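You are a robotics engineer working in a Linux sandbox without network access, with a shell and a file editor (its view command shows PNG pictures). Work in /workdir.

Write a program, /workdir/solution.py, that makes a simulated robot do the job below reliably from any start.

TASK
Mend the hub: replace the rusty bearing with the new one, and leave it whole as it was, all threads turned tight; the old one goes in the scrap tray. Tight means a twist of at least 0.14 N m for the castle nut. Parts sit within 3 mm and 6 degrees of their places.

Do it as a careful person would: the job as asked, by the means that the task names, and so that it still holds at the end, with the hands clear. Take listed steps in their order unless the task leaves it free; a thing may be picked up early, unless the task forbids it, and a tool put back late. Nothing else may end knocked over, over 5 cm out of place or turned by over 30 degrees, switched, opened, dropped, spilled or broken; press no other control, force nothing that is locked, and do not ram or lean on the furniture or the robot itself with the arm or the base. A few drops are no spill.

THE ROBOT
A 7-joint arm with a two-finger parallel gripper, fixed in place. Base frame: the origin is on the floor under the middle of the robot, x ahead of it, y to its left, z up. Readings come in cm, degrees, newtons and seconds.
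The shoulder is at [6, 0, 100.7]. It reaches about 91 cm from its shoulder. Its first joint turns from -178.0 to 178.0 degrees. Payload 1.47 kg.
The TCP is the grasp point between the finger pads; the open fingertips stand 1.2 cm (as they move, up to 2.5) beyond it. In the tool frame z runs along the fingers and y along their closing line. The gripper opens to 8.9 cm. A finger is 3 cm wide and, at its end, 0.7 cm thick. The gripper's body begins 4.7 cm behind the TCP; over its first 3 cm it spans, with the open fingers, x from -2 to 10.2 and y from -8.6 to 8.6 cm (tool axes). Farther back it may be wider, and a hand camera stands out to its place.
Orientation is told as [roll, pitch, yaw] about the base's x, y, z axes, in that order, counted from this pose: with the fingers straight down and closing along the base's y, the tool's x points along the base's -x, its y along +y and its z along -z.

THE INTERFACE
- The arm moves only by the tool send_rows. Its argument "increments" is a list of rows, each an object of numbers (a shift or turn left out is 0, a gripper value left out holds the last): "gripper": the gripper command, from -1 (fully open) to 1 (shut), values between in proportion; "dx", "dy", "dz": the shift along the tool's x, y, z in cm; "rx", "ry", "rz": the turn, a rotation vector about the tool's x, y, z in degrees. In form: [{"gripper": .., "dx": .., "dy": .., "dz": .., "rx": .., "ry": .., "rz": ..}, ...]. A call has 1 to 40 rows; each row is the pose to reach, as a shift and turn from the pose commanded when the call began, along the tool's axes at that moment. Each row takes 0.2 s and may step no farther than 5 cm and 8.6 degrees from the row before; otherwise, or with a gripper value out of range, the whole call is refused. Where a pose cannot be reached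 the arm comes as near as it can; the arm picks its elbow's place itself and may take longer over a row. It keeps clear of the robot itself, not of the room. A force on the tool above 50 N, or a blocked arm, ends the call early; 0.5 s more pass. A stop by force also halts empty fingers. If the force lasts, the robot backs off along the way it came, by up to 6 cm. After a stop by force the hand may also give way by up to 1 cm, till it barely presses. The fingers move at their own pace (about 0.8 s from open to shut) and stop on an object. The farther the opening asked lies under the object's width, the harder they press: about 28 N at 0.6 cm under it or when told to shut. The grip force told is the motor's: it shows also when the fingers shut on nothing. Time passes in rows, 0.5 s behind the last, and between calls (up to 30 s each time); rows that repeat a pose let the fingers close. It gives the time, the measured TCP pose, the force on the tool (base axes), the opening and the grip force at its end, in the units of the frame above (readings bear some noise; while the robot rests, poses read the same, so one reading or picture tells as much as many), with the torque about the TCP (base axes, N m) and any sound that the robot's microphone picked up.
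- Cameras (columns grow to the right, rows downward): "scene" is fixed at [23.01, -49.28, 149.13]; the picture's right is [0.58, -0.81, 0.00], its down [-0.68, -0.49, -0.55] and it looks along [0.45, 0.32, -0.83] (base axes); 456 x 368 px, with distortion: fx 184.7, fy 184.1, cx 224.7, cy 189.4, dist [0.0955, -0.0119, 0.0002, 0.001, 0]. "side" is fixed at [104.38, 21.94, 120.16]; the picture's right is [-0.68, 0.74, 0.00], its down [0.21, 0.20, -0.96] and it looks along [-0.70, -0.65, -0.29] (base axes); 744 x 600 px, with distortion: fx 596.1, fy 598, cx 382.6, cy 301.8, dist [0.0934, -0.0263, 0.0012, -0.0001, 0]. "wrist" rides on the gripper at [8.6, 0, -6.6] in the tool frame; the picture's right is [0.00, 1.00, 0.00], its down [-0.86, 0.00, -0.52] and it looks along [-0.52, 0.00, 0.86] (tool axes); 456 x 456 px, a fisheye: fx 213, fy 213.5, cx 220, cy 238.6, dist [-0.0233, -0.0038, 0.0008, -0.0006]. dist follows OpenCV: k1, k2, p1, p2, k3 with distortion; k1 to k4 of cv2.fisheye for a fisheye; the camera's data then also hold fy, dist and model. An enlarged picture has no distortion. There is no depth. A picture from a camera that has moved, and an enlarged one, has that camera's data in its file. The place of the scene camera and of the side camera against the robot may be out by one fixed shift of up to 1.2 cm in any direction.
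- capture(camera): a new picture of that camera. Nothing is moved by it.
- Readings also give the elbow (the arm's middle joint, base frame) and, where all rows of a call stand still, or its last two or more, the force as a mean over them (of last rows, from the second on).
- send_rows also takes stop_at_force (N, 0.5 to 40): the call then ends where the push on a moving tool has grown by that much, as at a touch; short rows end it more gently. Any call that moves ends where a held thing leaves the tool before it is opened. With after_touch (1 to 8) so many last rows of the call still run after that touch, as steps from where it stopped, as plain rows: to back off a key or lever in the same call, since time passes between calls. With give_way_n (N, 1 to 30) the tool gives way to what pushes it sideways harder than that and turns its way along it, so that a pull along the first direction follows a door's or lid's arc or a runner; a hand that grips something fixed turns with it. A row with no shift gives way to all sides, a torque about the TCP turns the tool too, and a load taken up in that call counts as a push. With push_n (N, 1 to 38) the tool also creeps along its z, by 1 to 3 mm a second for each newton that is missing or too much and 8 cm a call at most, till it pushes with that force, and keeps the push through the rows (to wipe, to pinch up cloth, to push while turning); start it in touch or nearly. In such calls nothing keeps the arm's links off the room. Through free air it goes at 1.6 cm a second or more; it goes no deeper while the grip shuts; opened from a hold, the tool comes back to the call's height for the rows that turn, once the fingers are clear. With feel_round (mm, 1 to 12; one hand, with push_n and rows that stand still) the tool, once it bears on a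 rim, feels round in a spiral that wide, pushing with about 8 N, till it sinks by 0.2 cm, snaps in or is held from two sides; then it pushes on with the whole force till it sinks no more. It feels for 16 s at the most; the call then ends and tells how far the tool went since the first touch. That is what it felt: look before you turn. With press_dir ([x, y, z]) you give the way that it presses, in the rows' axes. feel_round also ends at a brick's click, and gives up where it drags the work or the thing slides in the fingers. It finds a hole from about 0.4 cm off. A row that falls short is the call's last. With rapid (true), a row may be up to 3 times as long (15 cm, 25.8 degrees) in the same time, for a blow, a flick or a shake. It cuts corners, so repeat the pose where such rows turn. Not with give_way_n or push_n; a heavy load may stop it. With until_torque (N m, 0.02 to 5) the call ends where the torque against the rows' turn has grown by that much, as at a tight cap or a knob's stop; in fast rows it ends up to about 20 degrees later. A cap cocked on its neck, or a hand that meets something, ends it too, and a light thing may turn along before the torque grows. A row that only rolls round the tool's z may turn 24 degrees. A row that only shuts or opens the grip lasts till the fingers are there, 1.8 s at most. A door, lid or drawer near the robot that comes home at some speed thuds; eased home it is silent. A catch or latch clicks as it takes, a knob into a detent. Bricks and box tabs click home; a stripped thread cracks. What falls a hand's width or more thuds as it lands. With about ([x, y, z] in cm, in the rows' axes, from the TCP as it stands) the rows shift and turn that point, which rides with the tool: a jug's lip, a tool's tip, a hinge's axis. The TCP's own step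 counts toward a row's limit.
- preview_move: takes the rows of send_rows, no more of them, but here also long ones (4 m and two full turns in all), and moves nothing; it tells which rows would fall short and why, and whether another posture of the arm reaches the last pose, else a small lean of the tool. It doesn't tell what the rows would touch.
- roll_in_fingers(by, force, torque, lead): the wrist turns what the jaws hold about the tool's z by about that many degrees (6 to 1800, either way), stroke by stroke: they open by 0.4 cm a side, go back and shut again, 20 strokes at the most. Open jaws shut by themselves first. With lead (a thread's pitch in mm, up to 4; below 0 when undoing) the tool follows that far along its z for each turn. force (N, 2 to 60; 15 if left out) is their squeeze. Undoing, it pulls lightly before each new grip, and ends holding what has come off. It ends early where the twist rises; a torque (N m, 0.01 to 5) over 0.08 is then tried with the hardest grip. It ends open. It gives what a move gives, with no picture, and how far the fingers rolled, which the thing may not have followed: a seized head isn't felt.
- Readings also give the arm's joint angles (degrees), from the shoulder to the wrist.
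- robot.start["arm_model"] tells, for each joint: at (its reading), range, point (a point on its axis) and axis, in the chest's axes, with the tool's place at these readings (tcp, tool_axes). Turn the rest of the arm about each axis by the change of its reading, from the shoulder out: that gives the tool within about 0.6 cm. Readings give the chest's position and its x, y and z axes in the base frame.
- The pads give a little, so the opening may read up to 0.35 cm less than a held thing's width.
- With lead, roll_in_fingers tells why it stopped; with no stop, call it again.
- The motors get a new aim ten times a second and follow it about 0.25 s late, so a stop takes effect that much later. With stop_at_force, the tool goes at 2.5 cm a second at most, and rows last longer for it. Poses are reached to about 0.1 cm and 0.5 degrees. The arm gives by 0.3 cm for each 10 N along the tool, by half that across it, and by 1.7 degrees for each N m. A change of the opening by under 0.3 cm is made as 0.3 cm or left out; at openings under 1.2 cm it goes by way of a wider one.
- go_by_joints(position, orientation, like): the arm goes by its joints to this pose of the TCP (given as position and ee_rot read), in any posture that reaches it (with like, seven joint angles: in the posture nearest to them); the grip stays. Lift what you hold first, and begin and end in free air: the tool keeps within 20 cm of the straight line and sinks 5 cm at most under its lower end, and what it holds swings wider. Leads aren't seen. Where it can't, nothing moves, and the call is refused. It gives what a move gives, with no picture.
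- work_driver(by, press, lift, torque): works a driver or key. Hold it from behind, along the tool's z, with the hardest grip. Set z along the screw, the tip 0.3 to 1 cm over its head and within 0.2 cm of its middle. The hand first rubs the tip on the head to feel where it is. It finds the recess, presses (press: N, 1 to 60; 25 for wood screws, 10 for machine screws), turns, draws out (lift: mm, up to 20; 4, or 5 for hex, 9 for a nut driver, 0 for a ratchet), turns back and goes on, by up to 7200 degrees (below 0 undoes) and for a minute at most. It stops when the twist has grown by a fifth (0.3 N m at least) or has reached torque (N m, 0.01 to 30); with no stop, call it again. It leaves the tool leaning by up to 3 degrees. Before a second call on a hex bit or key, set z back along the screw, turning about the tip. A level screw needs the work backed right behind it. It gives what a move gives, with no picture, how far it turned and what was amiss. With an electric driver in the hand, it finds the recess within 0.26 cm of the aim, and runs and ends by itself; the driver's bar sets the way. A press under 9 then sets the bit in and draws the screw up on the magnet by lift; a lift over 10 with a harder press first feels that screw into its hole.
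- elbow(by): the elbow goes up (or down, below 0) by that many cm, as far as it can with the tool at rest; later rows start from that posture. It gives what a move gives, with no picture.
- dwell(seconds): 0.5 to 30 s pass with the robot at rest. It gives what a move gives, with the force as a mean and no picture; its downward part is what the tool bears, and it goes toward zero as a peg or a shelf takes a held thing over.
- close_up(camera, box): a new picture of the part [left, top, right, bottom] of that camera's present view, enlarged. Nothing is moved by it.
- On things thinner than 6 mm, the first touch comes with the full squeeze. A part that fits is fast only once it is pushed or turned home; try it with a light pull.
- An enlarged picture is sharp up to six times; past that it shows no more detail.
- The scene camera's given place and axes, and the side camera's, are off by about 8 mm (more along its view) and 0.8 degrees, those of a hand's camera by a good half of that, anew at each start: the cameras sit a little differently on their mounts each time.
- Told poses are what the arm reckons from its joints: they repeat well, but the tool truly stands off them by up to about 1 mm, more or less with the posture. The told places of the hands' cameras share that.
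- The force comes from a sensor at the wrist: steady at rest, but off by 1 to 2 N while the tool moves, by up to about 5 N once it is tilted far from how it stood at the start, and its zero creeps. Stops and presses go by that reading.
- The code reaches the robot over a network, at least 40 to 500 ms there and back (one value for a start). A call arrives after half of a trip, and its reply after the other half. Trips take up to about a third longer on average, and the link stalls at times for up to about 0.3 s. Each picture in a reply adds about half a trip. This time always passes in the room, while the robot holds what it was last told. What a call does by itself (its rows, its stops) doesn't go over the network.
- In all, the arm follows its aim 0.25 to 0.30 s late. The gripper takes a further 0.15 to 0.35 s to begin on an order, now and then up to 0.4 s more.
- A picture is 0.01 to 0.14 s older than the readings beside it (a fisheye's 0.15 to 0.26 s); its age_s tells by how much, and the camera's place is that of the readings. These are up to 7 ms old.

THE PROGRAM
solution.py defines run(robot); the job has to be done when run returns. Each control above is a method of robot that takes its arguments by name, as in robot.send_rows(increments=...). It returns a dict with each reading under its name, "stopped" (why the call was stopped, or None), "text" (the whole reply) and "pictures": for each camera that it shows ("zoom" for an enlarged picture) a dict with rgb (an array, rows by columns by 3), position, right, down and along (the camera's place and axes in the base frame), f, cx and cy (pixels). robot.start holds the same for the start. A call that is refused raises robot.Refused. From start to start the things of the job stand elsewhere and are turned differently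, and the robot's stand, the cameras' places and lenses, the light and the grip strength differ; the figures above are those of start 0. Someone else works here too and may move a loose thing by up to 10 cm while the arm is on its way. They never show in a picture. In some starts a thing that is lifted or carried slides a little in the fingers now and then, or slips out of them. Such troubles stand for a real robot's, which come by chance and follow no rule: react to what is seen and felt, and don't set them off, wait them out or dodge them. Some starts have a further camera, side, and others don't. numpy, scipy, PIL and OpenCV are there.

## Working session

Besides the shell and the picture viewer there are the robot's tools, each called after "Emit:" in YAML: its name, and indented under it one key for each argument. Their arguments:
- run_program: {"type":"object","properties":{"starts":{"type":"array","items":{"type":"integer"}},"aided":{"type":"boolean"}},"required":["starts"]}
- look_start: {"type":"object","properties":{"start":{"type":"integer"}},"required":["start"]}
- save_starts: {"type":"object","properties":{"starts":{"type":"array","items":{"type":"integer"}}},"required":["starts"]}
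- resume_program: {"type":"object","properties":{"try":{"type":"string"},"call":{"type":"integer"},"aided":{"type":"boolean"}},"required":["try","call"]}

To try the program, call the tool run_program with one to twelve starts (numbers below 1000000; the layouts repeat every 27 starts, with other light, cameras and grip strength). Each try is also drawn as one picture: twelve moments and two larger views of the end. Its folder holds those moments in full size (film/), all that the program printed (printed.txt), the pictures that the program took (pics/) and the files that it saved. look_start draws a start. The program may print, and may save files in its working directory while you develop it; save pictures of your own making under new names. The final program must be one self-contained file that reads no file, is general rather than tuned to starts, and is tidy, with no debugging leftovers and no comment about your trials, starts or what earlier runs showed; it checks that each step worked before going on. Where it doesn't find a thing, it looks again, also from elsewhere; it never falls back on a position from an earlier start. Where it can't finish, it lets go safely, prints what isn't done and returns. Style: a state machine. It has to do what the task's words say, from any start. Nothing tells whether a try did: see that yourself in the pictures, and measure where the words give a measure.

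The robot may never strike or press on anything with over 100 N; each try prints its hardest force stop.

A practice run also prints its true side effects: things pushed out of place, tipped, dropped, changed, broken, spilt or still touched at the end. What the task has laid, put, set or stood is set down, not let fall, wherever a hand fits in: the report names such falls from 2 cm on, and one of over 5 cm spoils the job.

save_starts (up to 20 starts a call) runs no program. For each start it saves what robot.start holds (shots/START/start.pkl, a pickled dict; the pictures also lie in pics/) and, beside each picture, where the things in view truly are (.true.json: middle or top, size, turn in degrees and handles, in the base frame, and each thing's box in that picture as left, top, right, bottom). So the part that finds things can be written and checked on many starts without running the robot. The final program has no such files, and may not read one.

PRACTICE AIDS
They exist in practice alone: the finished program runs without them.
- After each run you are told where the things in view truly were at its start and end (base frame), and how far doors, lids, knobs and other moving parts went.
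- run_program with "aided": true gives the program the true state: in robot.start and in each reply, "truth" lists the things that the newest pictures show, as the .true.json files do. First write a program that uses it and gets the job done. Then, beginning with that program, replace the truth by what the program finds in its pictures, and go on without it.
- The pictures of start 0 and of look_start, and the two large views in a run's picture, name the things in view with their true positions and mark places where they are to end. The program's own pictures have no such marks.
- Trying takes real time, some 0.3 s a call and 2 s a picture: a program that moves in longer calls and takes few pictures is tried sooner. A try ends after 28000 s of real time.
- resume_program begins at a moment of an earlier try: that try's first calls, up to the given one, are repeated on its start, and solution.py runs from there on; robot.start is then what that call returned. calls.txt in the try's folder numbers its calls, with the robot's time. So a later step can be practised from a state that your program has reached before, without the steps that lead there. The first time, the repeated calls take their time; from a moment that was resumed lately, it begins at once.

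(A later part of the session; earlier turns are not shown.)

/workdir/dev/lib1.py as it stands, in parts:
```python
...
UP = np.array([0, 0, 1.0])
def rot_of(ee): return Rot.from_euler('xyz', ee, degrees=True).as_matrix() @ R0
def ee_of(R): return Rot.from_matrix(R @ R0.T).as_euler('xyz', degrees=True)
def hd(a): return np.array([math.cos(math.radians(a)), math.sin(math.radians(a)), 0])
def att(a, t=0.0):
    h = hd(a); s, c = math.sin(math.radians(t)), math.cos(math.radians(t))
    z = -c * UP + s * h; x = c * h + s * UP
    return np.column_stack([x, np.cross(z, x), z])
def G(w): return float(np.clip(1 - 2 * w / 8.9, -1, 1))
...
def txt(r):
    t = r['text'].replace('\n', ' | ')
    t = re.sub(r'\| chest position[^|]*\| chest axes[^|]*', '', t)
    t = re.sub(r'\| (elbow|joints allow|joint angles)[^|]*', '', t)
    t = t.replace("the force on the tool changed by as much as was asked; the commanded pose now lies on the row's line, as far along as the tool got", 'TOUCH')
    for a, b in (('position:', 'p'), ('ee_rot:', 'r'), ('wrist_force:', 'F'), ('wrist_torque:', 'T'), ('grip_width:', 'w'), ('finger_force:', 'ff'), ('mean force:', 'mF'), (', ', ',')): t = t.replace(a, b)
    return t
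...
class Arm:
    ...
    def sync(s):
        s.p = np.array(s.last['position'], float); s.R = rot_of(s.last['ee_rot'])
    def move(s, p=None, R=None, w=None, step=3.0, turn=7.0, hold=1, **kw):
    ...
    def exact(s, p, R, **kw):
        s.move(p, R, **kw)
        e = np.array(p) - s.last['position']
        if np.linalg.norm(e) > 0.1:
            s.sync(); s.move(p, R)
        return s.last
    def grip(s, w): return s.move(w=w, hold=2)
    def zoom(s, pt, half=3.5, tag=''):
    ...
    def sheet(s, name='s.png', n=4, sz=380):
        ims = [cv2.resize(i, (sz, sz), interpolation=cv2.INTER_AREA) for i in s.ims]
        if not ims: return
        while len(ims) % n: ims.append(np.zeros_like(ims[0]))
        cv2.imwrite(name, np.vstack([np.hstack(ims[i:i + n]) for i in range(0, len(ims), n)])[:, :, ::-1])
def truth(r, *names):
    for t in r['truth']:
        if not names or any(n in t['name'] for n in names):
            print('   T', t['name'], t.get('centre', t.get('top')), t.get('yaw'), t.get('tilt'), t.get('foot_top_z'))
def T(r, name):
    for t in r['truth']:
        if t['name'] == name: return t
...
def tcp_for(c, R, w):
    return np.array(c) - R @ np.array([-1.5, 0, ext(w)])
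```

Emit:
resume_program:
  try: "013_start0"
  call: 45
  aided: true

```text
start 0: the program ran to its end; ended at 317 s after 22 calls; force stops 0; side effects: none; picture: runs/014_start0/film.png
truly, at the start (base frame, cm): new bearing middle [46.5, -39.4, 74.8], turned -29.0 degrees; flanged hub body middle [62.2, -41.0, 80.6], turned -135.0 degrees; dust cap middle [62.2, -41.0, 85.5], turned -135.0 degrees; scrap top [49.9, -55.8, 74.4], turned -151.0 degrees; copper head gasket middle [63.7, -8.4, 74.1], turned -125.0 degrees
truly, at the end (base frame, cm): new bearing middle [46.5, -39.4, 74.8], turned -29.0 degrees; flanged hub body middle [53.7, -25.4, 77.2], turned -134.0 degrees; outer bearing middle [53.8, -25.4, 80.6], turned -133.0 degrees; spindle washer middle [53.8, -25.4, 81.6], turned -133.0 degrees; toothed lock washer middle [53.8, -25.4, 81.9], turned -133.0 degrees; castle nut middle [66.4, -22.5, 76.2], turned -135.0 degrees; dust cap middle [70.6, -29.7, 76.2], turned -135.0 degrees; rusty bearing middle [49.9, -55.9, 75.2], turned -135.0 degrees; scrap top [49.9, -55.8, 74.4], turned -151.0 degrees; scrap tray middle [49.9, -55.8, 75.5], turned -151.0 degrees; leaflet middle [72.9, -68.5, 87.3], turned -141.0 degrees; finned cylinder middle [36.8, -29.7, 77.3], turned -45.0 degrees
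M [ 61.44 -40.24  94.  ]  t: 281.3 | p [61.48,-40.21,94.01] | r [0.5,58.1,135.6] | F [0.0,0.1,0.5] | T [0.07,0.02,-0.08] | w 6.47 | ff 0.0 
M [ 61.44 -40.24  83.  ]  t: 284.6 | p [61.47,-40.24,82.96] | r [0.5,58.0,135.6] | F [0.2,0.1,0.5] | T [0.07,0.03,-0.1] | w 6.47 | ff 0.0 
M [ 61.44 -40.24  80.  ] {'stop_at_force': 3} t: 289.6 | p [61.44,-40.24,80.0] | r [0.5,58.0,135.6] | F [0.2,0.3,0.5] | T [0.06,0.02,-0.12] | w 6.47 | ff 0.0 
   T rusty bearing [62.2, -41.0, 78.2] -135.0 0 [77.4, 79.0]
M [ 61.44 -40.24  80.  ]  t: 292.8 | p [61.44,-40.22,80.01] | r [0.4,58.1,135.5] | F [0.0,0.2,0.6] | mF [0.1,0.26,0.44] | T [0.09,0.03,-0.1] | w 4.52 | ff 27.9 
   T rusty bearing [62.2, -41.0, 78.2] -135.0 0 [77.4, 79.0]
M [ 61.44 -40.24  83.  ] {'stop_at_force': 5} t: 296.0 | p [61.41,-40.24,82.93] | r [0.4,58.0,135.6] | F [0.2,0.1,-0.4] | T [0.08,0.04,-0.11] | w 4.52 | ff 27.4 
M [ 61.44 -40.24  91.  ] {'stop_at_force': 5} t: 300.1 | p [61.44,-40.26,90.94] | r [0.4,58.0,135.6] | F [0.3,0.0,-0.5] | T [0.08,0.03,-0.11] | w 4.52 | ff 27.7 
   T rusty bearing [62.2, -41.0, 89.1] -135.0 0 [88.3, 89.9]
M [ 49.14 -55.04  91.  ]  t: 303.4 | p [49.17,-55.05,91.02] | r [0.5,58.0,135.6] | F [0.4,0.3,-0.7] | T [0.04,0.03,-0.15] | w 4.52 | ff 27.8 
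M [ 49.14 -55.04  81.  ]  t: 305.1 | p [49.18,-55.02,80.94] | r [0.5,58.1,135.7] | F [0.4,0.1,-0.3] | T [0.09,0.06,-0.12] | w 4.52 | ff 27.7 
M [ 49.14 -55.04  76.  ] {'stop_at_force': 3} t: 311.9 | p [49.18,-55.12,77.01] | r [0.4,58.1,135.5] | F [0.1,0.4,0.9] | T [0.05,-0.01,-0.11] | w 4.52 | ff 27.6 | stopped in row 31: TOUCH
   T rusty bearing [49.9, -55.9, 75.2] -135.0 0 [74.4, 76.0]
M [ 49.18 -55.12  77.01]  t: 314.1 | p [49.18,-55.12,77.01] | r [0.4,58.1,135.6] | F [-0.1,0.1,0.6] | mF [0.0,0.15,0.58] | T [0.09,0.01,-0.07] | w 5.97 | ff 0.0 
   T rusty bearing [49.9, -55.9, 75.2] -135.0 0 [74.4, 76.0]
M [ 49.18 -55.12  91.01]  t: 316.3 | p [49.14,-55.16,91.03] | r [0.4,58.1,135.5] | F [0.1,0.1,0.1] | T [0.04,-0.02,-0.1] | w 5.97 | ff 0.0
```

View /workdir/runs/014_start0/s.png

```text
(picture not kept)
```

```bash
cd /workdir; cat dev/lib1.py > solution.py; cat >> solution.py <<'EOF'

def run(robot):
    a = Arm(robot)
    try: go(a, robot)
    finally: a.sheet()

def go(a, robot):
    H = np.array([62.2,-41.0,0]); A=-45
    U, V = hd(A), hd(A + 90)
    a.g = G(6.5)
    N = np.array([46.5,-39.4,0])
    R = att(15, 52)
    p = tcp_for(N + 74.15*UP + 0.1*hd(15), R, 4.6)
    a.move(p + 14*UP, R); print(a.last['joint angles'])
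    a.move(p + 3*UP, R, step=1)
    a.move(p-0.5*UP, R, step=0.15, stop_at_force=3)
    a.move(a.p+0.4*UP)
    truth(a.zoom(N + 75*UP, 4), 'new')
    a.move(w=4.9, hold=2); a.move(p); a.grip(0)
    truth(a.zoom(N + 75*UP, 4), 'new')
    a.move(p + 15*UP, step=1)
    R = att(A, 52)
    p = tcp_for(H + 77.55*UP + 0.1*U, R, 4.6)
    a.exact(p + 11*UP, R)
    truth(a.zoom(H + 89*UP, 4), 'new')
    a.move(p - 1*UP, step=0.4, stop_at_force=4)
    truth(a.zoom(H + 78*UP, 4), 'new')
    a.grip(6.5)
    a.move(p + 13*UP, step=1)
    truth(a.zoom(H + 78*UP, 4), 'new')
    Ph = np.array([53.72,-25.4,0]); R = att(A)
    a.move(Ph + 90*UP, R, w=7)
    a.exact(Ph + 79.5*UP, R, step=1); a.grip(0)
    a.move(Ph + 93.3*UP, step=1)
    a.exact(H + 93.3*UP, R, step=1.5)
    truth(a.zoom(H + 94 * UP), 'hub', 'wash', 'outer')
    for z in (87, 84, 82):
        a.move(H + z*UP, step=0.3, stop_at_force=8)
        truth(a.zoom(H + (z+1) * UP), 'hub', 'wash', 'outer')
    a.grip(7)
    a.move(H + 92*UP)
    truth(a.zoom(H + 85 * UP), 'hub', 'wash', 'outer')
    Pn = np.array([66.42,-22.55,0])
    a.move(Pn + 90*UP, w=4); a.exact(Pn + 78.3*UP, R, step=1); a.grip(0)
    a.move(Pn + 91*UP); a.exact(H + 91*UP, R)
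    truth(a.zoom(H + 88 * UP), 'nut')
    a.move(H + 88*UP, step=0.1, stop_at_force=3)
    truth(a.zoom(H + 88 * UP), 'nut')
EOF
```

```text
(no output)
```

Emit:
resume_program:
  try: "014_start0"
  call: 66
  aided: true

```text
start 0: the program ran to its end; ended at 397 s after 40 calls; force stops 0; side effects: th nut is still touched; picture: runs/015_start0/film.png
truly, at the start (base frame, cm): new bearing middle [46.5, -39.4, 74.8], turned -29.0 degrees; flanged hub body middle [62.2, -41.0, 80.6], turned -135.0 degrees; dust cap middle [62.2, -41.0, 85.5], turned -135.0 degrees; scrap top [49.9, -55.8, 74.4], turned -151.0 degrees; copper head gasket middle [63.7, -8.4, 74.1], turned -125.0 degrees
truly, at the end (base frame, cm): new bearing middle [62.2, -41.0, 78.2], turned -89.0 degrees; flanged hub body middle [62.2, -41.1, 80.6], turned -131.0 degrees; outer bearing middle [62.2, -41.0, 84.0], turned -130.0 degrees; spindle washer middle [62.2, -41.0, 85.0], turned -129.0 degrees; toothed lock washer middle [62.2, -41.0, 85.3], turned -129.0 degrees; castle nut middle [62.2, -41.0, 87.2], turned -135.0 degrees; dust cap middle [70.6, -29.7, 76.2], turned -135.0 degrees; rusty bearing middle [49.9, -55.9, 75.2], turned -135.0 degrees; scrap top [49.9, -55.8, 74.4], turned -151.0 degrees; scrap tray middle [49.9, -55.8, 75.5], turned -151.0 degrees; finned cylinder middle [36.8, -29.7, 77.3], turned -45.0 degrees; leaflet middle [72.9, -68.5, 87.3], turned -141.0 degrees; copper head gasket middle [63.7, -8.4, 74.1], turned -125.0 degrees
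30.0 0 [88.2, 88.5]
   T toothed lock washer [62.3, -41.0, 88.6] -130.0 0 [88.5, 88.7]
M [ 62.2 -41.   84. ] {'stop_at_force': 8} t: 374.4 | p [62.16,-41.07,83.97] | r [0.0,-0.2,135.0] | F [0.4,0.2,-5.5] | T [-0.02,0.06,0.02] | w 5.48 | ff 27.6 
   T flanged hub body [62.1, -41.0, 81.0] -131.0 0 [77.7, 84.3]
   T outer bearing [62.2, -41.0, 84.4] -130.0 0 [83.5, 85.2]
   T spindle washer [62.2, -41.0, 85.4] -129.0 0 [85.2, 85.5]
   T toothed lock washer [62.2, -41.0, 85.6] -129.0 0 [85.5, 85.7]
M [ 62.2 -41.   82. ] {'stop_at_force': 8} t: 376.4 | p [62.2,-41.1,83.62] | r [-0.1,0.0,135.1] | F [0.0,0.3,-3.5] | T [-0.03,0.02,0.01] | w 5.48 | ff 27.5 | stopped in row 5: TOUCH
   T flanged hub body [62.2, -41.1, 80.7] -131.0 0 [77.4, 83.9]
   T outer bearing [62.2, -41.0, 84.1] -130.0 0 [83.2, 84.9]
   T spindle washer [62.2, -41.0, 85.0] -129.0 0 [84.9, 85.2]
   T toothed lock washer [62.2, -41.0, 85.3] -129.0 0 [85.2, 85.4]
M [ 62.2  -41.1   83.62]  t: 378.4 | p [62.14,-41.04,83.62] | r [-0.1,0.0,135.1] | F [0.5,0.1,0.6] | mF [0.27,0.17,-0.37] | T [-0.01,0.08,0.01] | w 6.96 | ff 0.1 
M [ 62.2 -41.   92. ]  t: 380.1 | p [62.19,-40.96,92.01] | r [-0.1,0.0,135.1] | F [0.5,0.3,0.5] | T [-0.05,0.06,0.01] | w 6.96 | ff 0.0 
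   T flanged hub body [62.2, -41.1, 80.6] -131.0 0 [77.4, 83.9]
   T outer bearing [62.2, -41.0, 84.0] -130.0 0 [83.2, 84.9]
   T spindle washer [62.2, -41.0, 85.0] -129.0 0 [84.9, 85.2]
   T toothed lock washer [62.2, -41.0, 85.3] -129.0 0 [85.2, 85.4]
M [ 66.42 -22.55  90.  ]  t: 382.6 | p [66.46,-22.5,90.0] | r [0.0,0.0,134.9] | F [0.2,0.2,0.8] | T [-0.03,0.03,0.02] | w 3.96 | ff 0.1 
M [ 66.42 -22.55  78.3 ]  t: 386.0 | p [66.41,-22.52,78.3] | r [0.0,0.0,134.9] | F [0.2,0.0,0.5] | T [0.01,0.02,0.02] | w 3.96 | ff 0.0 
M [ 66.42 -22.55  78.3 ]  t: 387.7 | p [66.4,-22.51,78.27] | r [0.0,0.0,134.9] | F [0.2,-0.2,0.2] | mF [0.11,-0.07,0.39] | T [0.04,0.04,0.02] | w 2.41 | ff 28.2 
M [ 66.42 -22.55  91.  ]  t: 389.6 | p [66.5,-22.51,91.0] | r [0.0,0.0,134.9] | F [0.2,0.1,0.3] | T [-0.02,0.02,0.0] | w 2.41 | ff 27.9 
M [ 62.2 -41.   91. ]  t: 392.1 | p [62.19,-40.98,90.96] | r [0.0,0.0,134.9] | F [0.4,0.2,0.0] | T [-0.03,0.05,0.02] | w 2.41 | ff 27.5 
   T castle nut [62.2, -41.0, 88.9] -135.0 0 [88.1, 89.7]
M [ 62.2 -41.   88. ] {'stop_at_force': 3} t: 396.8 | p [62.21,-41.0,89.26] | r [0.0,0.0,134.9] | F [1.5,-0.2,0.6] | T [-0.07,-0.04,0.02] | w 2.41 | ff 28.8 | stopped in row 19: TOUCH
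   T castle nut [62.2, -41.0, 87.2] -135.0 0 [86.4, 88.0]
```

```bash
cd /workdir; cat runs/015_start0/printed.txt | cut -c1-200 | head -36; tail -1 runs/015_start0/calls.txt
```

```text
M [ 45.72 -39.61  90.76]  t: 319.2 | p [45.73,-39.53,90.79] | r [-0.2,52.1,-165.2] | F [0.0,0.0,1.0] | T [-0.02,0.11,-0.04] | w 6.47 | ff 0.0 
[-68.6, 43.3, 0.2, 85.6, -118.4, -62.8, 60.5]
M [ 45.72 -39.61  79.76]  t: 322.4 | p [45.81,-39.55,79.78] | r [-0.2,52.1,-165.2] | F [0.0,0.3,0.6] | T [-0.05,0.06,-0.07] | w 6.47 | ff 0.1 
M [ 45.72 -39.61  76.26] {'stop_at_force': 3} t: 325.4 | p [45.76,-39.49,78.46] | r [-0.5,52.0,-165.4] | F [-0.1,0.0,1.7] | T [0.03,0.13,-0.03] | w 6.47 | ff 0.2 | stopped in row 12: TOUCH
M [ 45.76 -39.49  78.86]  t: 326.6 | p [45.76,-39.47,78.89] | r [-0.2,52.1,-165.2] | F [0.2,0.2,0.6] | T [-0.03,0.08,-0.06] | w 6.47 | ff 0.0 
   T new bearing [46.5, -39.4, 74.8] -29.0 0 [74.0, 75.6]
M [ 45.76 -39.49  78.86]  t: 328.7 | p [45.77,-39.47,78.87] | r [-0.2,52.1,-165.2] | F [0.3,0.1,0.7] | mF [0.24,0.2,0.47] | T [-0.03,0.1,-0.04] | w 4.88 | ff 0.0 
M [ 45.72 -39.61  76.76]  t: 329.9 | p [45.82,-39.57,78.04] | r [-3.6,51.3,-167.7] | F [-1.6,2.0,24.0] | T [1.22,1.32,-0.04] | w 5.12 | ff 6.7 
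M [ 45.72 -39.61  76.76]  t: 331.8 | p [45.77,-39.59,77.98] | r [-4.0,51.0,-168.1] | F [-1.7,2.3,23.8] | mF [-1.67,1.68,23.98] | T [1.2,1.25,-0.1] | w 4.12 | ff 28.1 
   T new bearing [46.5, -39.2, 74.8] -29.0 0 [74.0, 75.6]
M [ 45.72 -39.61  91.76]  t: 336.2 | p [45.73,-39.62,91.77] | r [-0.4,52.0,-165.3] | F [-0.1,0.2,-0.2] | T [-0.05,0.08,-0.07] | w 4.12 | ff 27.3 
M [ 61.63 -40.43  91.16]  t: 339.1 | p [61.62,-40.48,91.18] | r [0.2,52.3,135.1] | F [0.2,0.3,-0.6] | T [0.04,0.04,-0.12] | w 4.12 | ff 27.5 
   T new bearing [62.2, -41.1, 88.0] -89.0 3 [87.0, 88.9]
M [ 61.63 -40.43  79.16] {'stop_at_force': 4} t: 345.3 | p [61.67,-40.43,81.44] | r [-0.1,52.3,134.9] | F [0.6,1.5,1.6] | T [0.15,-0.02,-0.06] | w 4.12 | ff 27.3 | stopped in row 27: TOUCH
   T new bearing [62.2, -41.0, 78.3] -88.0 2 [77.3, 79.2]
M [ 61.67 -40.43  81.44]  t: 347.5 | p [61.6,-40.5,81.45] | r [-0.1,52.3,134.9] | F [-0.1,0.4,0.6] | mF [0.31,0.43,0.68] | T [0.04,0.0,-0.1] | w 6.53 | ff 0.0 
M [ 61.63 -40.43  93.16]  t: 350.8 | p [61.56,-40.49,93.17] | r [-0.1,52.3,134.9] | F [0.0,0.4,0.5] | T [0.04,0.01,-0.11] | w 6.53 | ff 0.1 
   T new bearing [62.2, -41.0, 78.2] -88.0 0 [77.4, 79.0]
M [ 53.72 -25.4   90.  ]  t: 353.6 | p [53.75,-25.41,90.05] | r [-0.1,0.0,135.0] | F [0.4,0.5,0.3] | T [-0.05,0.07,0.01] | w 7.0 | ff 0.0 
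M [ 53.72 -25.4   79.5 ]  t: 356.8 | p [53.71,-25.45,79.53] | r [0.0,-0.2,135.0] | F [0.2,0.2,0.7] | T [-0.04,0.02,0.02] | w 7.0 | ff 0.0 
M [ 53.72 -25.4   79.5 ]  t: 358.7 | p [53.74,-25.43,79.54] | r [0.0,-0.2,135.0] | F [0.1,0.3,1.6] | mF [0.61,0.24,0.7] | T [-0.08,0.07,-0.05] | w 5.48 | ff 27.5 
M [ 53.72 -25.4   93.3 ]  t: 362.4 | p [53.69,-25.43,93.31] | r [0.0,-0.2,135.0] | F [0.2,0.1,-5.5] | T [-0.01,0.03,0.02] | w 5.48 | ff 28.3 
M [ 62.2 -41.   93.3]  t: 365.9 | p [62.21,-41.08,93.27] | r [0.0,-0.3,135.0] | F [0.2,0.3,-5.4] | T [-0.04,0.03,0.01] | w 5.48 | ff 28.4 
   T flanged hub body [62.2, -41.1, 91.0] -134.0 0 [87.7, 94.2]
   T outer bearing [62.3, -41.1, 94.4] -133.0 0 [93.5, 95.2]
   T spindle washer [62.3, -41.1, 95.4] -133.0 0 [95.2, 95.5]
   T toothed lock washer [62.3, -41.1, 95.6] -133.0 0 [95.5, 95.7]
M [ 62.2 -41.   87. ] {'stop_at_force': 8} t: 371.2 | p [62.19,-41.04,86.96] | r [0.0,-0.2,135.0] | F [0.3,0.0,-5.4] | T [0.0,0.04,0.02] | w 5.48 | ff 26.9 
   T flanged hub body [62.1, -41.0, 84.0] -131.0 0 [80.7, 87.3]
   T outer bearing [62.3, -41.0, 87.4] -130.0 0 [86.5, 88.2]
   T spindle washer [62.3, -41.0, 88.4] -130.0 0 [88.2, 88.5]
   T toothed lock washer [62.3, -41.0, 88.6] -130.0 0 [88.5, 88.7]
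M [ 62.2 -41.   84. ] {'stop_at_force': 8} t: 374.4 | p [62.16,-41.07,83.97] | r [0.0,-0.2,135.0] | F [0.4,0.2,-5.5] | T [-0.02,0.06,0.02] | w 5.48 | ff 27.6 
   T flanged hub body [62.1, -41.0, 81.0] -131.0 0 [77.7, 84.3]
   T outer bearing [62.2, -41.0, 84.4] -130.0 0 [83.5, 85.2]
   T spindle washer [62.2, -41.0, 85.4] -129.0 0 [85.2, 85.5]
106 396.9 s close_up
```

View /workdir/runs/015_start0/s.png

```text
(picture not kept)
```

```bash
cd /workdir; cat dev/lib1.py > solution.py; cat >> solution.py <<'EOF'

def run(robot):
    a = Arm(robot)
    try: go(a, robot)
    finally: a.sheet()

def go(a, robot):
    H = np.array([62.2,-41.0,0]); A=-45
    U, V = hd(A), hd(A + 90); R = att(A)
    a.g = 1
    for k in range(6):
        a.last = r = robot.roll_in_fingers(by=1800, force=20, torque=0.25, lead=1.5); a.sync(); print(r['text'].replace('\n',' | '))
        truth(a.zoom(H + 86 * UP), 'nut', 'wash', 'hub')
        if 'stopped:' in r['text']: break
    a.g = G(4)
    a.move(H + 92*UP, R)
    truth(a.zoom(H + 86 * UP), 'nut', 'wash', 'hub')
    Pc = np.array([70.61,-29.7,0])
    a.move(Pc + 89*UP, w=7.5); a.exact(Pc + 77.6*UP, R, step=1); a.grip(0)
    a.move(Pc + 89*UP); a.move(Pc - 5*U + 92*UP); a.exact(H + 92*UP, R)
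    truth(a.zoom(H + 90 * UP), 'cap')
    a.move(H + 86*UP, step=0.2, stop_at_force=4)
    truth(a.zoom(H + 86 * UP), 'cap')
    for f in (10, 20, 30):
        a.move(H + 85.5*UP, step=0.05, stop_at_force=f)
        truth(a.zoom(H + 86 * UP), 'cap')
    a.grip(7.5)
    a.move(H + 92*UP, R)
    truth(a.zoom(H + 86 * UP))
EOF
```

```text
(no output)
```

Emit:
resume_program:
  try: "015_start0"
  call: 106
  aided: true

```text
start 0: the program ran to its end; ended at 610 s after 26 calls; force stops 0; side effects: none; picture: runs/016_start0/film.png
truly, at the start (base frame, cm): new bearing middle [46.5, -39.4, 74.8], turned -29.0 degrees; flanged hub body middle [62.2, -41.0, 80.6], turned -135.0 degrees; dust cap middle [62.2, -41.0, 85.5], turned -135.0 degrees; scrap top [49.9, -55.8, 74.4], turned -151.0 degrees; copper head gasket middle [63.7, -8.4, 74.1], turned -125.0 degrees
truly, at the end (base frame, cm): new bearing middle [62.2, -41.0, 78.2], turned -89.0 degrees; flanged hub body middle [62.2, -41.1, 80.6], turned -134.0 degrees; outer bearing middle [62.2, -41.0, 84.0], turned -133.0 degrees; spindle washer middle [62.2, -41.0, 85.0], turned -133.0 degrees; toothed lock washer middle [62.2, -41.0, 85.3], turned -133.0 degrees; castle nut middle [62.2, -41.0, 86.3], turned 64.0 degrees; dust cap middle [62.2, -41.1, 85.5], turned -135.0 degrees; rusty bearing middle [49.9, -55.9, 75.2], turned -135.0 degrees; scrap top [49.9, -55.8, 74.4], turned -151.0 degrees; scrap tray middle [49.9, -55.8, 75.5], turned -151.0 degrees; leaflet middle [72.9, -68.5, 87.3], turned -141.0 degrees; finned cylinder middle [36.8, -29.7, 77.3], turned -45.0 degrees; copper head gasket middle [63.7, -8.4, 74.1], turned -125.0 degrees
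ff 27.8 
M [ 70.61 -29.7   89.  ]  t: 581.7 | p [70.63,-29.74,89.03] | r [-0.3,0.0,134.6] | F [0.3,0.4,0.0] | T [-0.05,0.04,0.02] | w 5.48 | ff 27.3 
M [ 67.07 -26.16  92.  ]  t: 583.1 | p [67.08,-26.15,92.03] | r [-0.3,0.0,134.7] | F [0.3,0.4,-0.2] | T [-0.05,0.04,0.01] | w 5.48 | ff 27.7 
M [ 62.2 -41.   92. ]  t: 585.2 | p [62.17,-40.97,91.93] | r [-0.2,0.0,134.8] | F [0.2,0.2,0.2] | T [-0.02,0.03,0.02] | w 5.48 | ff 27.2 
   T dust cap [62.1, -41.0, 90.5] -135.0 0 [88.3, 92.7]
M [ 62.2 -41.   86. ] {'stop_at_force': 4} t: 591.5 | p [62.2,-41.05,87.09] | r [-0.2,0.0,134.8] | F [0.3,-0.3,0.9] | T [-0.03,0.01,0.02] | w 5.48 | ff 27.6 | stopped in row 27: TOUCH
   T dust cap [62.2, -41.0, 85.6] -135.0 0 [83.4, 87.8]
M [ 62.2 -41.   85.5] {'stop_at_force': 10} t: 596.0 | p [62.2,-41.04,87.09] | r [-0.2,0.3,134.8] | F [0.1,0.1,1.9] | T [0.01,0.06,0.02] | w 5.48 | ff 27.8 | stopped in row 18: TOUCH
   T dust cap [62.2, -41.0, 85.6] -135.0 0 [83.4, 87.8]
M [ 62.2 -41.   85.5] {'stop_at_force': 20} t: 603.5 | p [62.26,-41.1,86.95] | r [0.0,0.7,134.7] | F [-4.7,1.8,18.7] | T [-0.04,0.18,0.02] | w 5.48 | ff 28.1 | heard: snap
   T dust cap [62.3, -41.1, 85.5] -135.0 0 [83.3, 87.7]
M [ 62.2 -41.   85.5] {'stop_at_force': 30} t: 604.9 | p [62.27,-41.1,86.95] | r [0.0,0.8,134.7] | F [-4.7,1.7,18.7] | mF [-4.65,1.73,18.57] | T [-0.05,0.14,0.02] | w 5.48 | ff 27.9 
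   T dust cap [62.3, -41.1, 85.5] -135.0 0 [83.3, 87.7]
M [ 62.2 -41.   85.5]  t: 607.8 | p [62.22,-41.09,86.95] | r [-0.1,0.8,134.7] | F [0.3,0.2,0.6] | mF [0.3,0.07,0.71] | T [-0.03,0.05,0.02] | w 7.49 | ff 0.0 
M [ 62.2 -41.   92. ]  t: 609.3 | p [62.24,-40.94,92.06] | r [0.3,-0.4,135.1] | F [0.3,0.0,0.3] | T [0.01,0.04,0.01] | w 7.49 | ff 0.1 
   T new bearing [62.2, -41.0, 78.2] -89.0 0 [77.4, 79.0]
   T flanged hub body [62.2, -41.1, 80.6] -134.0 0 [77.4, 83.9]
   T outer bearing [62.2, -41.0, 84.0] -133.0 0 [83.2, 84.9]
   T spindle washer [62.2, -41.0, 85.0] -133.0 0 [84.9, 85.2]
   T toothed lock washer [62.2, -41.0, 85.3] -133.0 0 [85.2, 85.4]
   T castle nut [62.2, -41.0, 86.3] 64.0 0 [85.5, 87.1]
   T dust cap [62.2, -41.1, 85.5] -135.0 0 [83.3, 87.7]
   T rusty bearing [49.9, -55.9, 75.2] -135.0 0 [74.4, 76.0]
   T scrap [49.9, -55.8, 74.4] -151.0 None None
   T scrap tray [49.9, -55.8, 75.5] -151.0 0 [74.0, 77.0]
   T leaflet [72.9, -68.5, 87.3] -141.0 0 [74.0, 100.5]
   T finned cylinder [36.8, -29.7, 77.3] -45.0 0 [74.0, 80.6]
   T copper head gasket [63.7, -8.4, 74.1] -125.0 0 [74.0, 74.1]
```

```bash
cd /workdir; cat runs/016_start0/printed.txt | sed -e 's/| chest position.*axes: [^|]*//; s/| elbow[^|]*//' | cut -c1-450 | head -24; tail -1 runs/016_start0/calls.txt
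```

```text
t: 460.8 | position: [62.26, -41.11, 89.15] | ee_rot: [1.0, 0.3, -25.8] | wrist_force: [0.4, 0.1, 0.2] | mean force: [0.05, 0.28, 0.17] | wrist_torque: [-0.01, 0.05, 0.01] | grip_width: 3.63 | finger_force: 0.0 | joint angles: [-25.2, 58.5, -28.0, 44.3, 24.7, 81.9, 161.0] | fingers rolled: 1060.0 | strokes: 7
   T flanged hub body [62.2, -41.1, 80.6] -134.0 0 [77.4, 83.9]
   T spindle washer [62.2, -41.0, 85.0] -133.0 0 [84.9, 85.2]
   T toothed lock washer [62.2, -41.0, 85.3] -133.0 0 [85.2, 85.4]
   T castle nut [62.2, -41.0, 86.8] -116.0 0 [86.0, 87.6]
t: 525.1 | position: [62.21, -41.04, 88.88] | ee_rot: [0.7, 0.2, -26.1] | wrist_force: [0.3, -0.1, 0.5] | mean force: [0.22, -0.03, 0.45] | wrist_torque: [0.02, 0.05, 0.02] | grip_width: 3.73 | finger_force: 0.2 | joint angles: [-24.4, 57.7, -28.5, 46.3, 24.8, 80.7, 161.2] | fingers rolled: 900.0 | strokes: 6
   T flanged hub body [62.2, -41.1, 80.6] -134.0 0 [77.4, 83.9]
   T spindle washer [62.2, -41.0, 85.0] -133.0 0 [84.9, 85.2]
   T toothed lock washer [62.2, -41.0, 85.3] -133.0 0 [85.2, 85.4]
   T castle nut [62.2, -41.0, 86.4] 64.0 0 [85.6, 87.2]
t: 570.5 | position: [62.24, -41.04, 88.74] | ee_rot: [-0.6, -0.6, 153.0] | wrist_force: [0.2, 0.2, 0.5] | mean force: [0.05, 0.1, 0.5] | wrist_torque: [-0.02, 0.04, 0.02] | grip_width: 3.63 | finger_force: 0.1 | joint angles: [-35.3, 55.9, -2.3, 45.7, 2.4, 79.1, -10.1] | fingers rolled: 362.0 | strokes: 5 | stopped: the twist at the wrist rose to the torque asked for
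   T flanged hub body [62.2, -41.1, 80.6] -134.0 0 [77.4, 83.9]
   T spindle washer [62.2, -41.0, 85.0] -133.0 0 [84.9, 85.2]
   T toothed lock washer [62.2, -41.0, 85.3] -133.0 0 [85.2, 85.4]
   T castle nut [62.2, -41.0, 86.3] 64.0 0 [85.5, 87.1]
M [ 62.2 -41.   92. ]  t: 572.3 | p [62.22,-41.01,92.0] | r [-0.2,-0.1,135.0] | F [0.3,0.1,0.7] | T [0.0,0.06,0.02] | w 4.03 | ff 0.1 
   T flanged hub body [62.2, -41.1, 80.6] -134.0 0 [77.4, 83.9]
   T spindle washer [62.2, -41.0, 85.0] -133.0 0 [84.9, 85.2]
   T toothed lock washer [62.2, -41.0, 85.3] -133.0 0 [85.2, 85.4]
   T castle nut [62.2, -41.0, 86.3] 64.0 0 [85.5, 87.1]
M [ 70.61 -29.7   89.  ]  t: 574.7 | p [70.61,-29.74,89.03] | r [-0.2,0.0,135.1] | F [0.1,0.1,0.7] | T [-0.01,0.02,0.01] | w 7.52 | ff 0.0 
M [ 70.61 -29.7   77.6 ]  t: 578.0 | p [70.66,-29.63,77.63] | r [-0.2,-0.1,135.1] | F [0.1,0.1,0.9] | T [-0.01,0.01,0.01] | w 7.52 | ff 0.0 
M [ 70.61 -29.7   77.6 ]  t: 580.0 | p [70.62,-29.67,77.66] | r [-0.2,0.0,134.7] | F [0.3,0.1,0.4] | mF [0.25,0.15,0.57] | T [0.0,0.06,0.02] | w 5.48 | ff 27.8 
M [ 70.61 -29.7   89.  ]  t: 581.7 | p [70.63,-29.74,89.03] | r [-0.3,0.0,134.6] | F [0.3,0.4,0.0] | T [-0.05,0.04,0.02] | w 5.48 | ff 27.3 
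132 609.4 s close_up
```

```bash
cd /workdir; cat > dev/cam.py <<'EOF'
import json, numpy as np, cv2
def load(path):
    P = json.load(open(path[:-4] + '.json'))
    P = {k: (np.array(v) if isinstance(v, list) else v) for k, v in P.items()}
    P['rgb'] = cv2.imread(path)[:, :, ::-1].copy()
    return P
def project(P, X):
    d = np.asarray(X, float) - P['position']
    x, y, z = d @ P['right'], d @ P['down'], d @ P['along']
    m = P.get('model')
    if m == 'fisheye':
        r = np.hypot(x, y) + 1e-9; th = np.arctan2(r, z); k = P['dist']
        s = th * (1 + k[0]*th**2 + k[1]*th**4 + k[2]*th**6 + k[3]*th**8) / r
        a, b = x * s, y * s
    else:
        a, b = x / z, y / z
        if m == 'radial':
            k = P['dist']; r2 = a*a + b*b; s = 1 + k[0]*r2 + k[1]*r2*r2 + k[4]*r2**3
            a, b = a*s + 2*k[2]*a*b + k[3]*(r2 + 2*a*a), b*s + k[2]*(r2 + 2*b*b) + 2*k[3]*a*b
    return np.stack([P['cx'] + P['f'] * a, P['cy'] + P.get('fy', P['f']) * b], -1)
EOF
python3 - <<'EOF'
import sys; sys.path.insert(0,'dev')
from cam import *
import glob
print(sorted(glob.glob('runs/013_start0/pics/*wrist.png')))
P=load(sorted(glob.glob('runs/013_start0/pics/*wrist.png'))[1])
H=np.array([62.2,-41,74]); A=np.radians(-45); U=np.array([np.cos(A),np.sin(A),0]); V=np.array([-np.sin(A),np.cos(A),0])
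uu,vv=np.meshgrid(np.arange(25,-45,-0.1),np.arange(45,-45,-0.1),indexing='ij')
uv=project(P,H+uu[...,None]*U+vv[...,None]*V).astype(np.float32)
im=cv2.remap(P['rgb'],uv[...,0],uv[...,1],cv2.INTER_CUBIC)[:,:,::-1].copy()
for u in range(-40,25,10): cv2.line(im,(0,(25-u)*10),(12,(25-u)*10),(255,255,0)); cv2.putText(im,str(u),(14,(25-u)*10+4),0,0.4,(255,255,0))
for v in range(-40,45,10): cv2.line(im,((45-v)*10,0),((45-v)*10,12),(255,255,0)); cv2.putText(im,str(v),((45-v)*10-8,24),0,0.4,(255,255,0))
raw=cv2.resize(P['rgb'][:,:,::-1],(700,700))
cv2.imwrite('pics/a.png',np.hstack([im,raw]))
EOF
```

```text
['runs/013_start0/pics/000_wrist.png', 'runs/013_start0/pics/002_wrist.png']
```

View /workdir/pics/a.png

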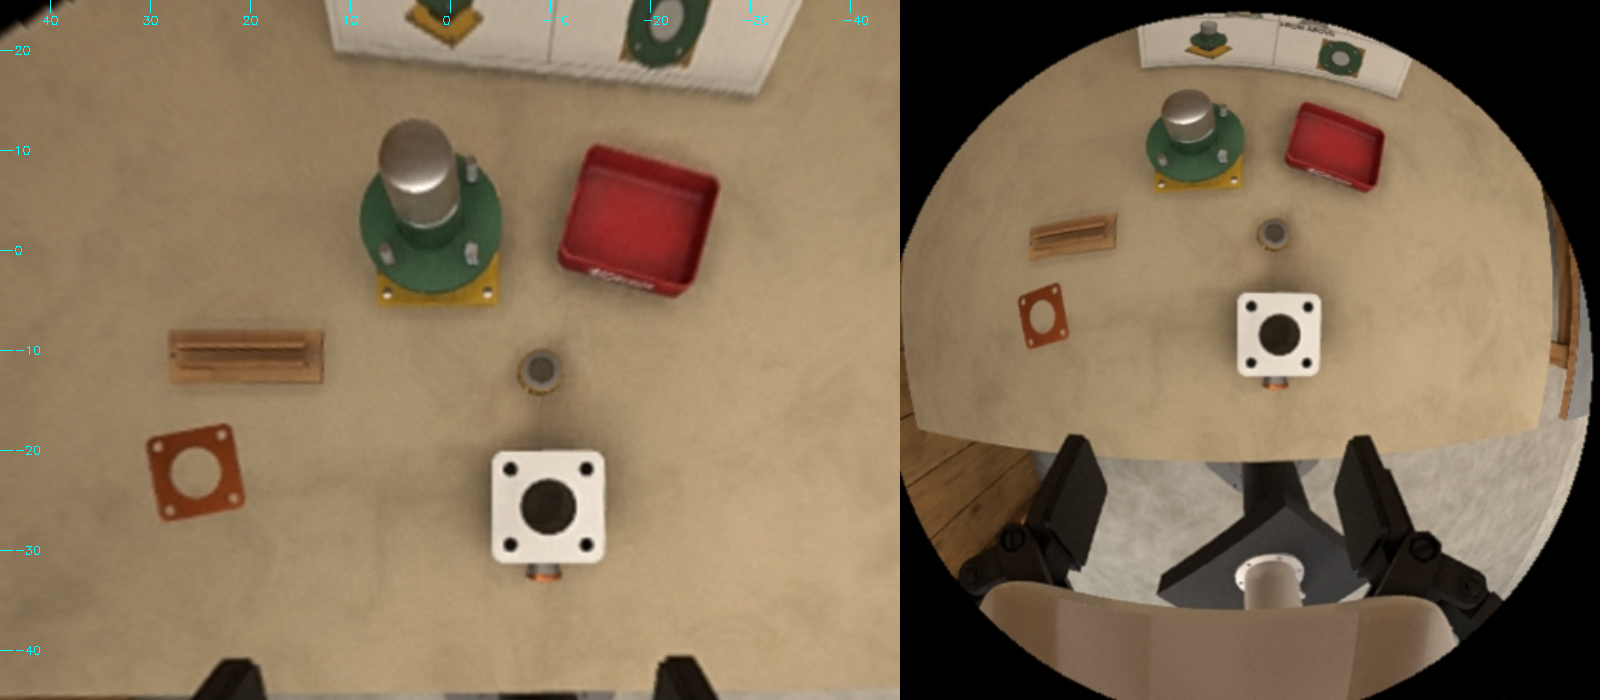

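```bash
cd /workdir; cat dev/lib1.py > solution.py; cat >> solution.py <<'EOF'

NAMES = dict(cap='dust cap', nut='castle nut', hub='flanged hub body', old='rusty bearing', new='new bearing')
class Job:
    def __init__(s, robot):
        s.robot = robot; s.a = Arm(robot); s.a.verbose = False; s.known = {}; s.held = None; s.log = []
        s.note(robot.start)
    def note(s, r):
        for t in r['truth']:
            o = s.known.get(t['name'])
            if o and 'centre' in t and t['name'] not in (NAMES.get(s.held), 'outer bearing', 'spindle washer', 'toothed lock washer') and np.linalg.norm(np.array(o['centre']) - t['centre']) > 0.8 and t['name'] != s.lastheld:
                print('EV moved', t['name'], o['centre'], t['centre'], o['yaw'], t['yaw'], 't', s.a.last['t'])
            s.known[t['name']] = t
    lastheld = None
    def look(s):
        r = s.robot.capture(camera='wrist'); s.note(r); return r
    def xy(s, k): return np.array(s.known[NAMES.get(k, k)]['centre'][:2] + [0.])
    def rel(s, tag):
        a = s.a; r = a.zoom(np.array(a.last['position']) + a.R @ [0, 0, 1.5], 4.5); s.note(r)
        t = T(r, NAMES[s.held])
        if t is None: print('   unseen', s.held); return
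        R = rot_of(a.last['ee_rot'])
        d = np.array(t['centre']) - a.last['position']
        h = math.degrees(math.atan2(-R[0, 1], R[1, 1]))
        cur = np.array([*(Rot.from_euler('z', -h, degrees=True).apply(d)), (t['yaw'] - h + 180) % 360 - 180, t['tilt']])
        if tag != 'grip' and (np.linalg.norm(cur[:3] - s.ref[:3]) > 0.22 or abs(cur[3] - s.ref[3]) > 2.5 or abs(cur[4] - s.ref[4]) > 2.5):
            print('EV slide', s.held, tag, np.round(cur - s.ref, 2), 't', a.last['t'], 'w', a.last['grip_width'])
            if s.held == 'hub': truth(r, 'hub', 'wash', 'outer')
        s.ref = cur
        return d
    def carry(s, k, top, to, R=None):
        a = s.a; s.held = k; s.lastheld = NAMES[k]
        s.rel('grip'); z0 = a.p[2]
        try:
            stage = 'lift'; a.move([a.p[0], a.p[1], top], step=1); s.rel('lift')
            stage = 'over'; a.move(to + top * UP, R, step=2); return s.rel('over')
        except Slip:
            s.slipped(stage, z0); raise
    def slipped(s, stage, z0):
        a = s.a
        print('EV SLIP', s.held, stage, 'lifted', round(a.last['position'][2] - z0, 1), txt(a.last))
        a.move(w=8.9, hold=3); a.move([a.p[0], a.p[1], 93]); s.robot.dwell(seconds=2); r = s.look(); a.ims.append(r['pictures']['wrist']['rgb'])
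        truth(r, NAMES[s.held], *(['wash', 'outer'] if s.held == 'hub' else []))
    def lower(s, z, f, w):
        a = s.a
        try:
            a.move([a.p[0], a.p[1], z + 2], step=1.5 if f < 0 else 0.5, **({} if f < 0 else dict(stop_at_force=f + 2)))
            if not a.last['stopped']: a.move([a.p[0], a.p[1], z - 1], step=0.2, stop_at_force=abs(f))
        except Slip:
            s.slipped('lower', z); raise
        s.rel('down')
        if w: a.grip(w); s.held = None

def run(robot):
    j = Job(robot)
    try: go(j, j.a, robot); print('DONE')
    except Slip: print('ENDED BY SLIP')
    finally: j.a.sheet(n=6, sz=260)
    print(''.join(l for l in [])) 

def go(j, a, robot):
    h = T(robot.start, 'flanged hub body'); H = np.array(h['centre'][:2] + [0.]); A = h['yaw'] + 90
    az = math.degrees(math.atan2(H[1], H[0] - 6))
    U, V = hd(A), hd(A + 90); R = att(A)
    a.last = robot.go_by_joints(position=list(H - 25 * U + 108 * UP), orientation=list(ee_of(att(A, 20))), like=[az, 0, 0, 100, 0, 60, 0]); a.sync()
    j.look()
    Pc, Pn, Ph = H - 31 * U + 13 * V, H - 31 * U + 3 * V, H - 18 * U + 6 * V
    a.move(H + 91.5 * UP, R, w=7.5); j.look()
    a.exact(H + 86.6 * UP, R, step=1); a.grip(0)
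    j.carry('cap', 91.3, Pc); j.lower(77.3, -3, 7.5)
    a.move(Pc + 92 * UP); j.look(); a.move(H + 92 * UP, w=4); j.look()
    a.exact(H + 88.3 * UP, R, step=1)
    for k in range(5):
        a.last = r = robot.roll_in_fingers(by=-1800, force=30, torque=0.5, lead=-1.5); a.sync()
        if 'stopped:' in r['text']: print(txt(r)); break
    a.g = 1
    j.carry('nut', 91.5, Pn, R); j.lower(76.8, -3, 4)
    a.move(Pn + 92 * UP); j.look(); a.move(H + 92 * UP, w=7); j.look()
    a.exact(H + 82.6 * UP, R, step=1); a.grip(0)
    j.carry('hub', 93.2, Ph); j.lower(79.3, -7, 7)
    a.move(Ph + 92 * UP); j.look()
    Rt = att(A, 52); p = tcp_for(H + 77.5*UP + 0.1*U, Rt, 4.6)
    a.move(p + 14*UP, Rt, w=6.5); j.look(); a.move(p + 3*UP, step=1); a.exact(p, Rt, step=0.5); a.grip(0)
    S = np.array(j.known['scrap']['top'][:2] + [0.])
    j.carry('old', p[2] + 11, S + (p - H) * [1, 1, 0]); j.lower(p[2] - 3, -3, 6)
    a.move(a.p + 14 * UP); a.move(H - 25 * U + 105 * UP, att(A, 20)); j.look()
    N = j.xy('new'); azn = math.degrees(math.atan2(N[1], N[0] - 6))
    obs = [(H - 26 * U - 10 * V, 7), (j.xy('hub'), 6), (H, 3), (S, 5)]
    def cost(b): return -min(3, min(np.linalg.norm(N - hd(b) * d + hd(b + 90) * y - c) - r for d, y in ((2, 5), (2, -5), (6, 7), (6, -7), (8, 0), (12, 4), (12, -4)) for c, r in obs)) + abs(b - azn) / 100
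    b = min(azn + np.arange(-80, 81, 5), key=cost); print('heading', b - azn, cost(b))
    Rn = att(b, 52); p = tcp_for(N + 74.2*UP + 0.1*hd(b), Rn, 4.6)
    a.move(p + 14*UP, Rn, w=6); j.look()
    N = j.xy('new'); p = tcp_for(N + 74.2*UP + 0.1*hd(b), Rn, 4.6)
    a.move(p + 14*UP); a.move(p + 7*UP, step=1); a.move(p, step=0.4, stop_at_force=3)
    if a.last['stopped']: print('blocked', txt(a.last)); return
    a.grip(0); print('new w', a.last['grip_width'])
    q = tcp_for(H + 77.6*UP + 0.1*U, Rt, 4.6)
    j.carry('new', q[2] + 11, q * [1, 1, 0], Rt); j.lower(q[2], 4, 6.5)
    a.move(q + 13 * UP, step=1); truth(j.look(), 'new')
    a.move(Ph + 92 * UP, R, w=7); j.look(); Ph = j.xy('hub')
    a.move(Ph + 92 * UP); a.exact(Ph + 79.3*UP, R, step=1); a.grip(0)
    j.carry('hub', 93.3, H); j.lower(82.7, 8, 7)
    a.move(H + 92 * UP); truth(j.look(), 'hub', 'wash', 'outer')
    a.move(Pn + 91 * UP, w=4); j.look(); Pn = j.xy('nut')
    a.move(Pn + 91 * UP); a.exact(Pn + 76.8*UP, R, step=1); a.grip(0)
    j.carry('nut', 91.3, H); j.lower(89.2, 3, 0)
    for k in range(5):
        a.last = r = robot.roll_in_fingers(by=1800, force=20, torque=0.25, lead=1.5); a.sync()
        if 'stopped:' in r['text']: print(txt(r)); break
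    a.g = G(4); j.held = None
    a.move(a.p + 3 * UP); a.move(H + 92*UP, R); truth(j.look(), 'nut')
    a.move(Pc + 92*UP, w=7.5); j.look(); Pc = j.xy('cap')
    a.move(Pc + 92*UP); a.exact(Pc + 77.4*UP, R, step=1); a.grip(0)
    j.carry('cap', 92, H); j.lower(86.8, 4, 0)
    a.move(a.p - 2 * UP, step=0.1, stop_at_force=25); print(txt(a.last))
    a.grip(7.5); a.move(H + 92*UP, R); truth(j.look(), 'cap')
EOF
```

```text
(no output)
```

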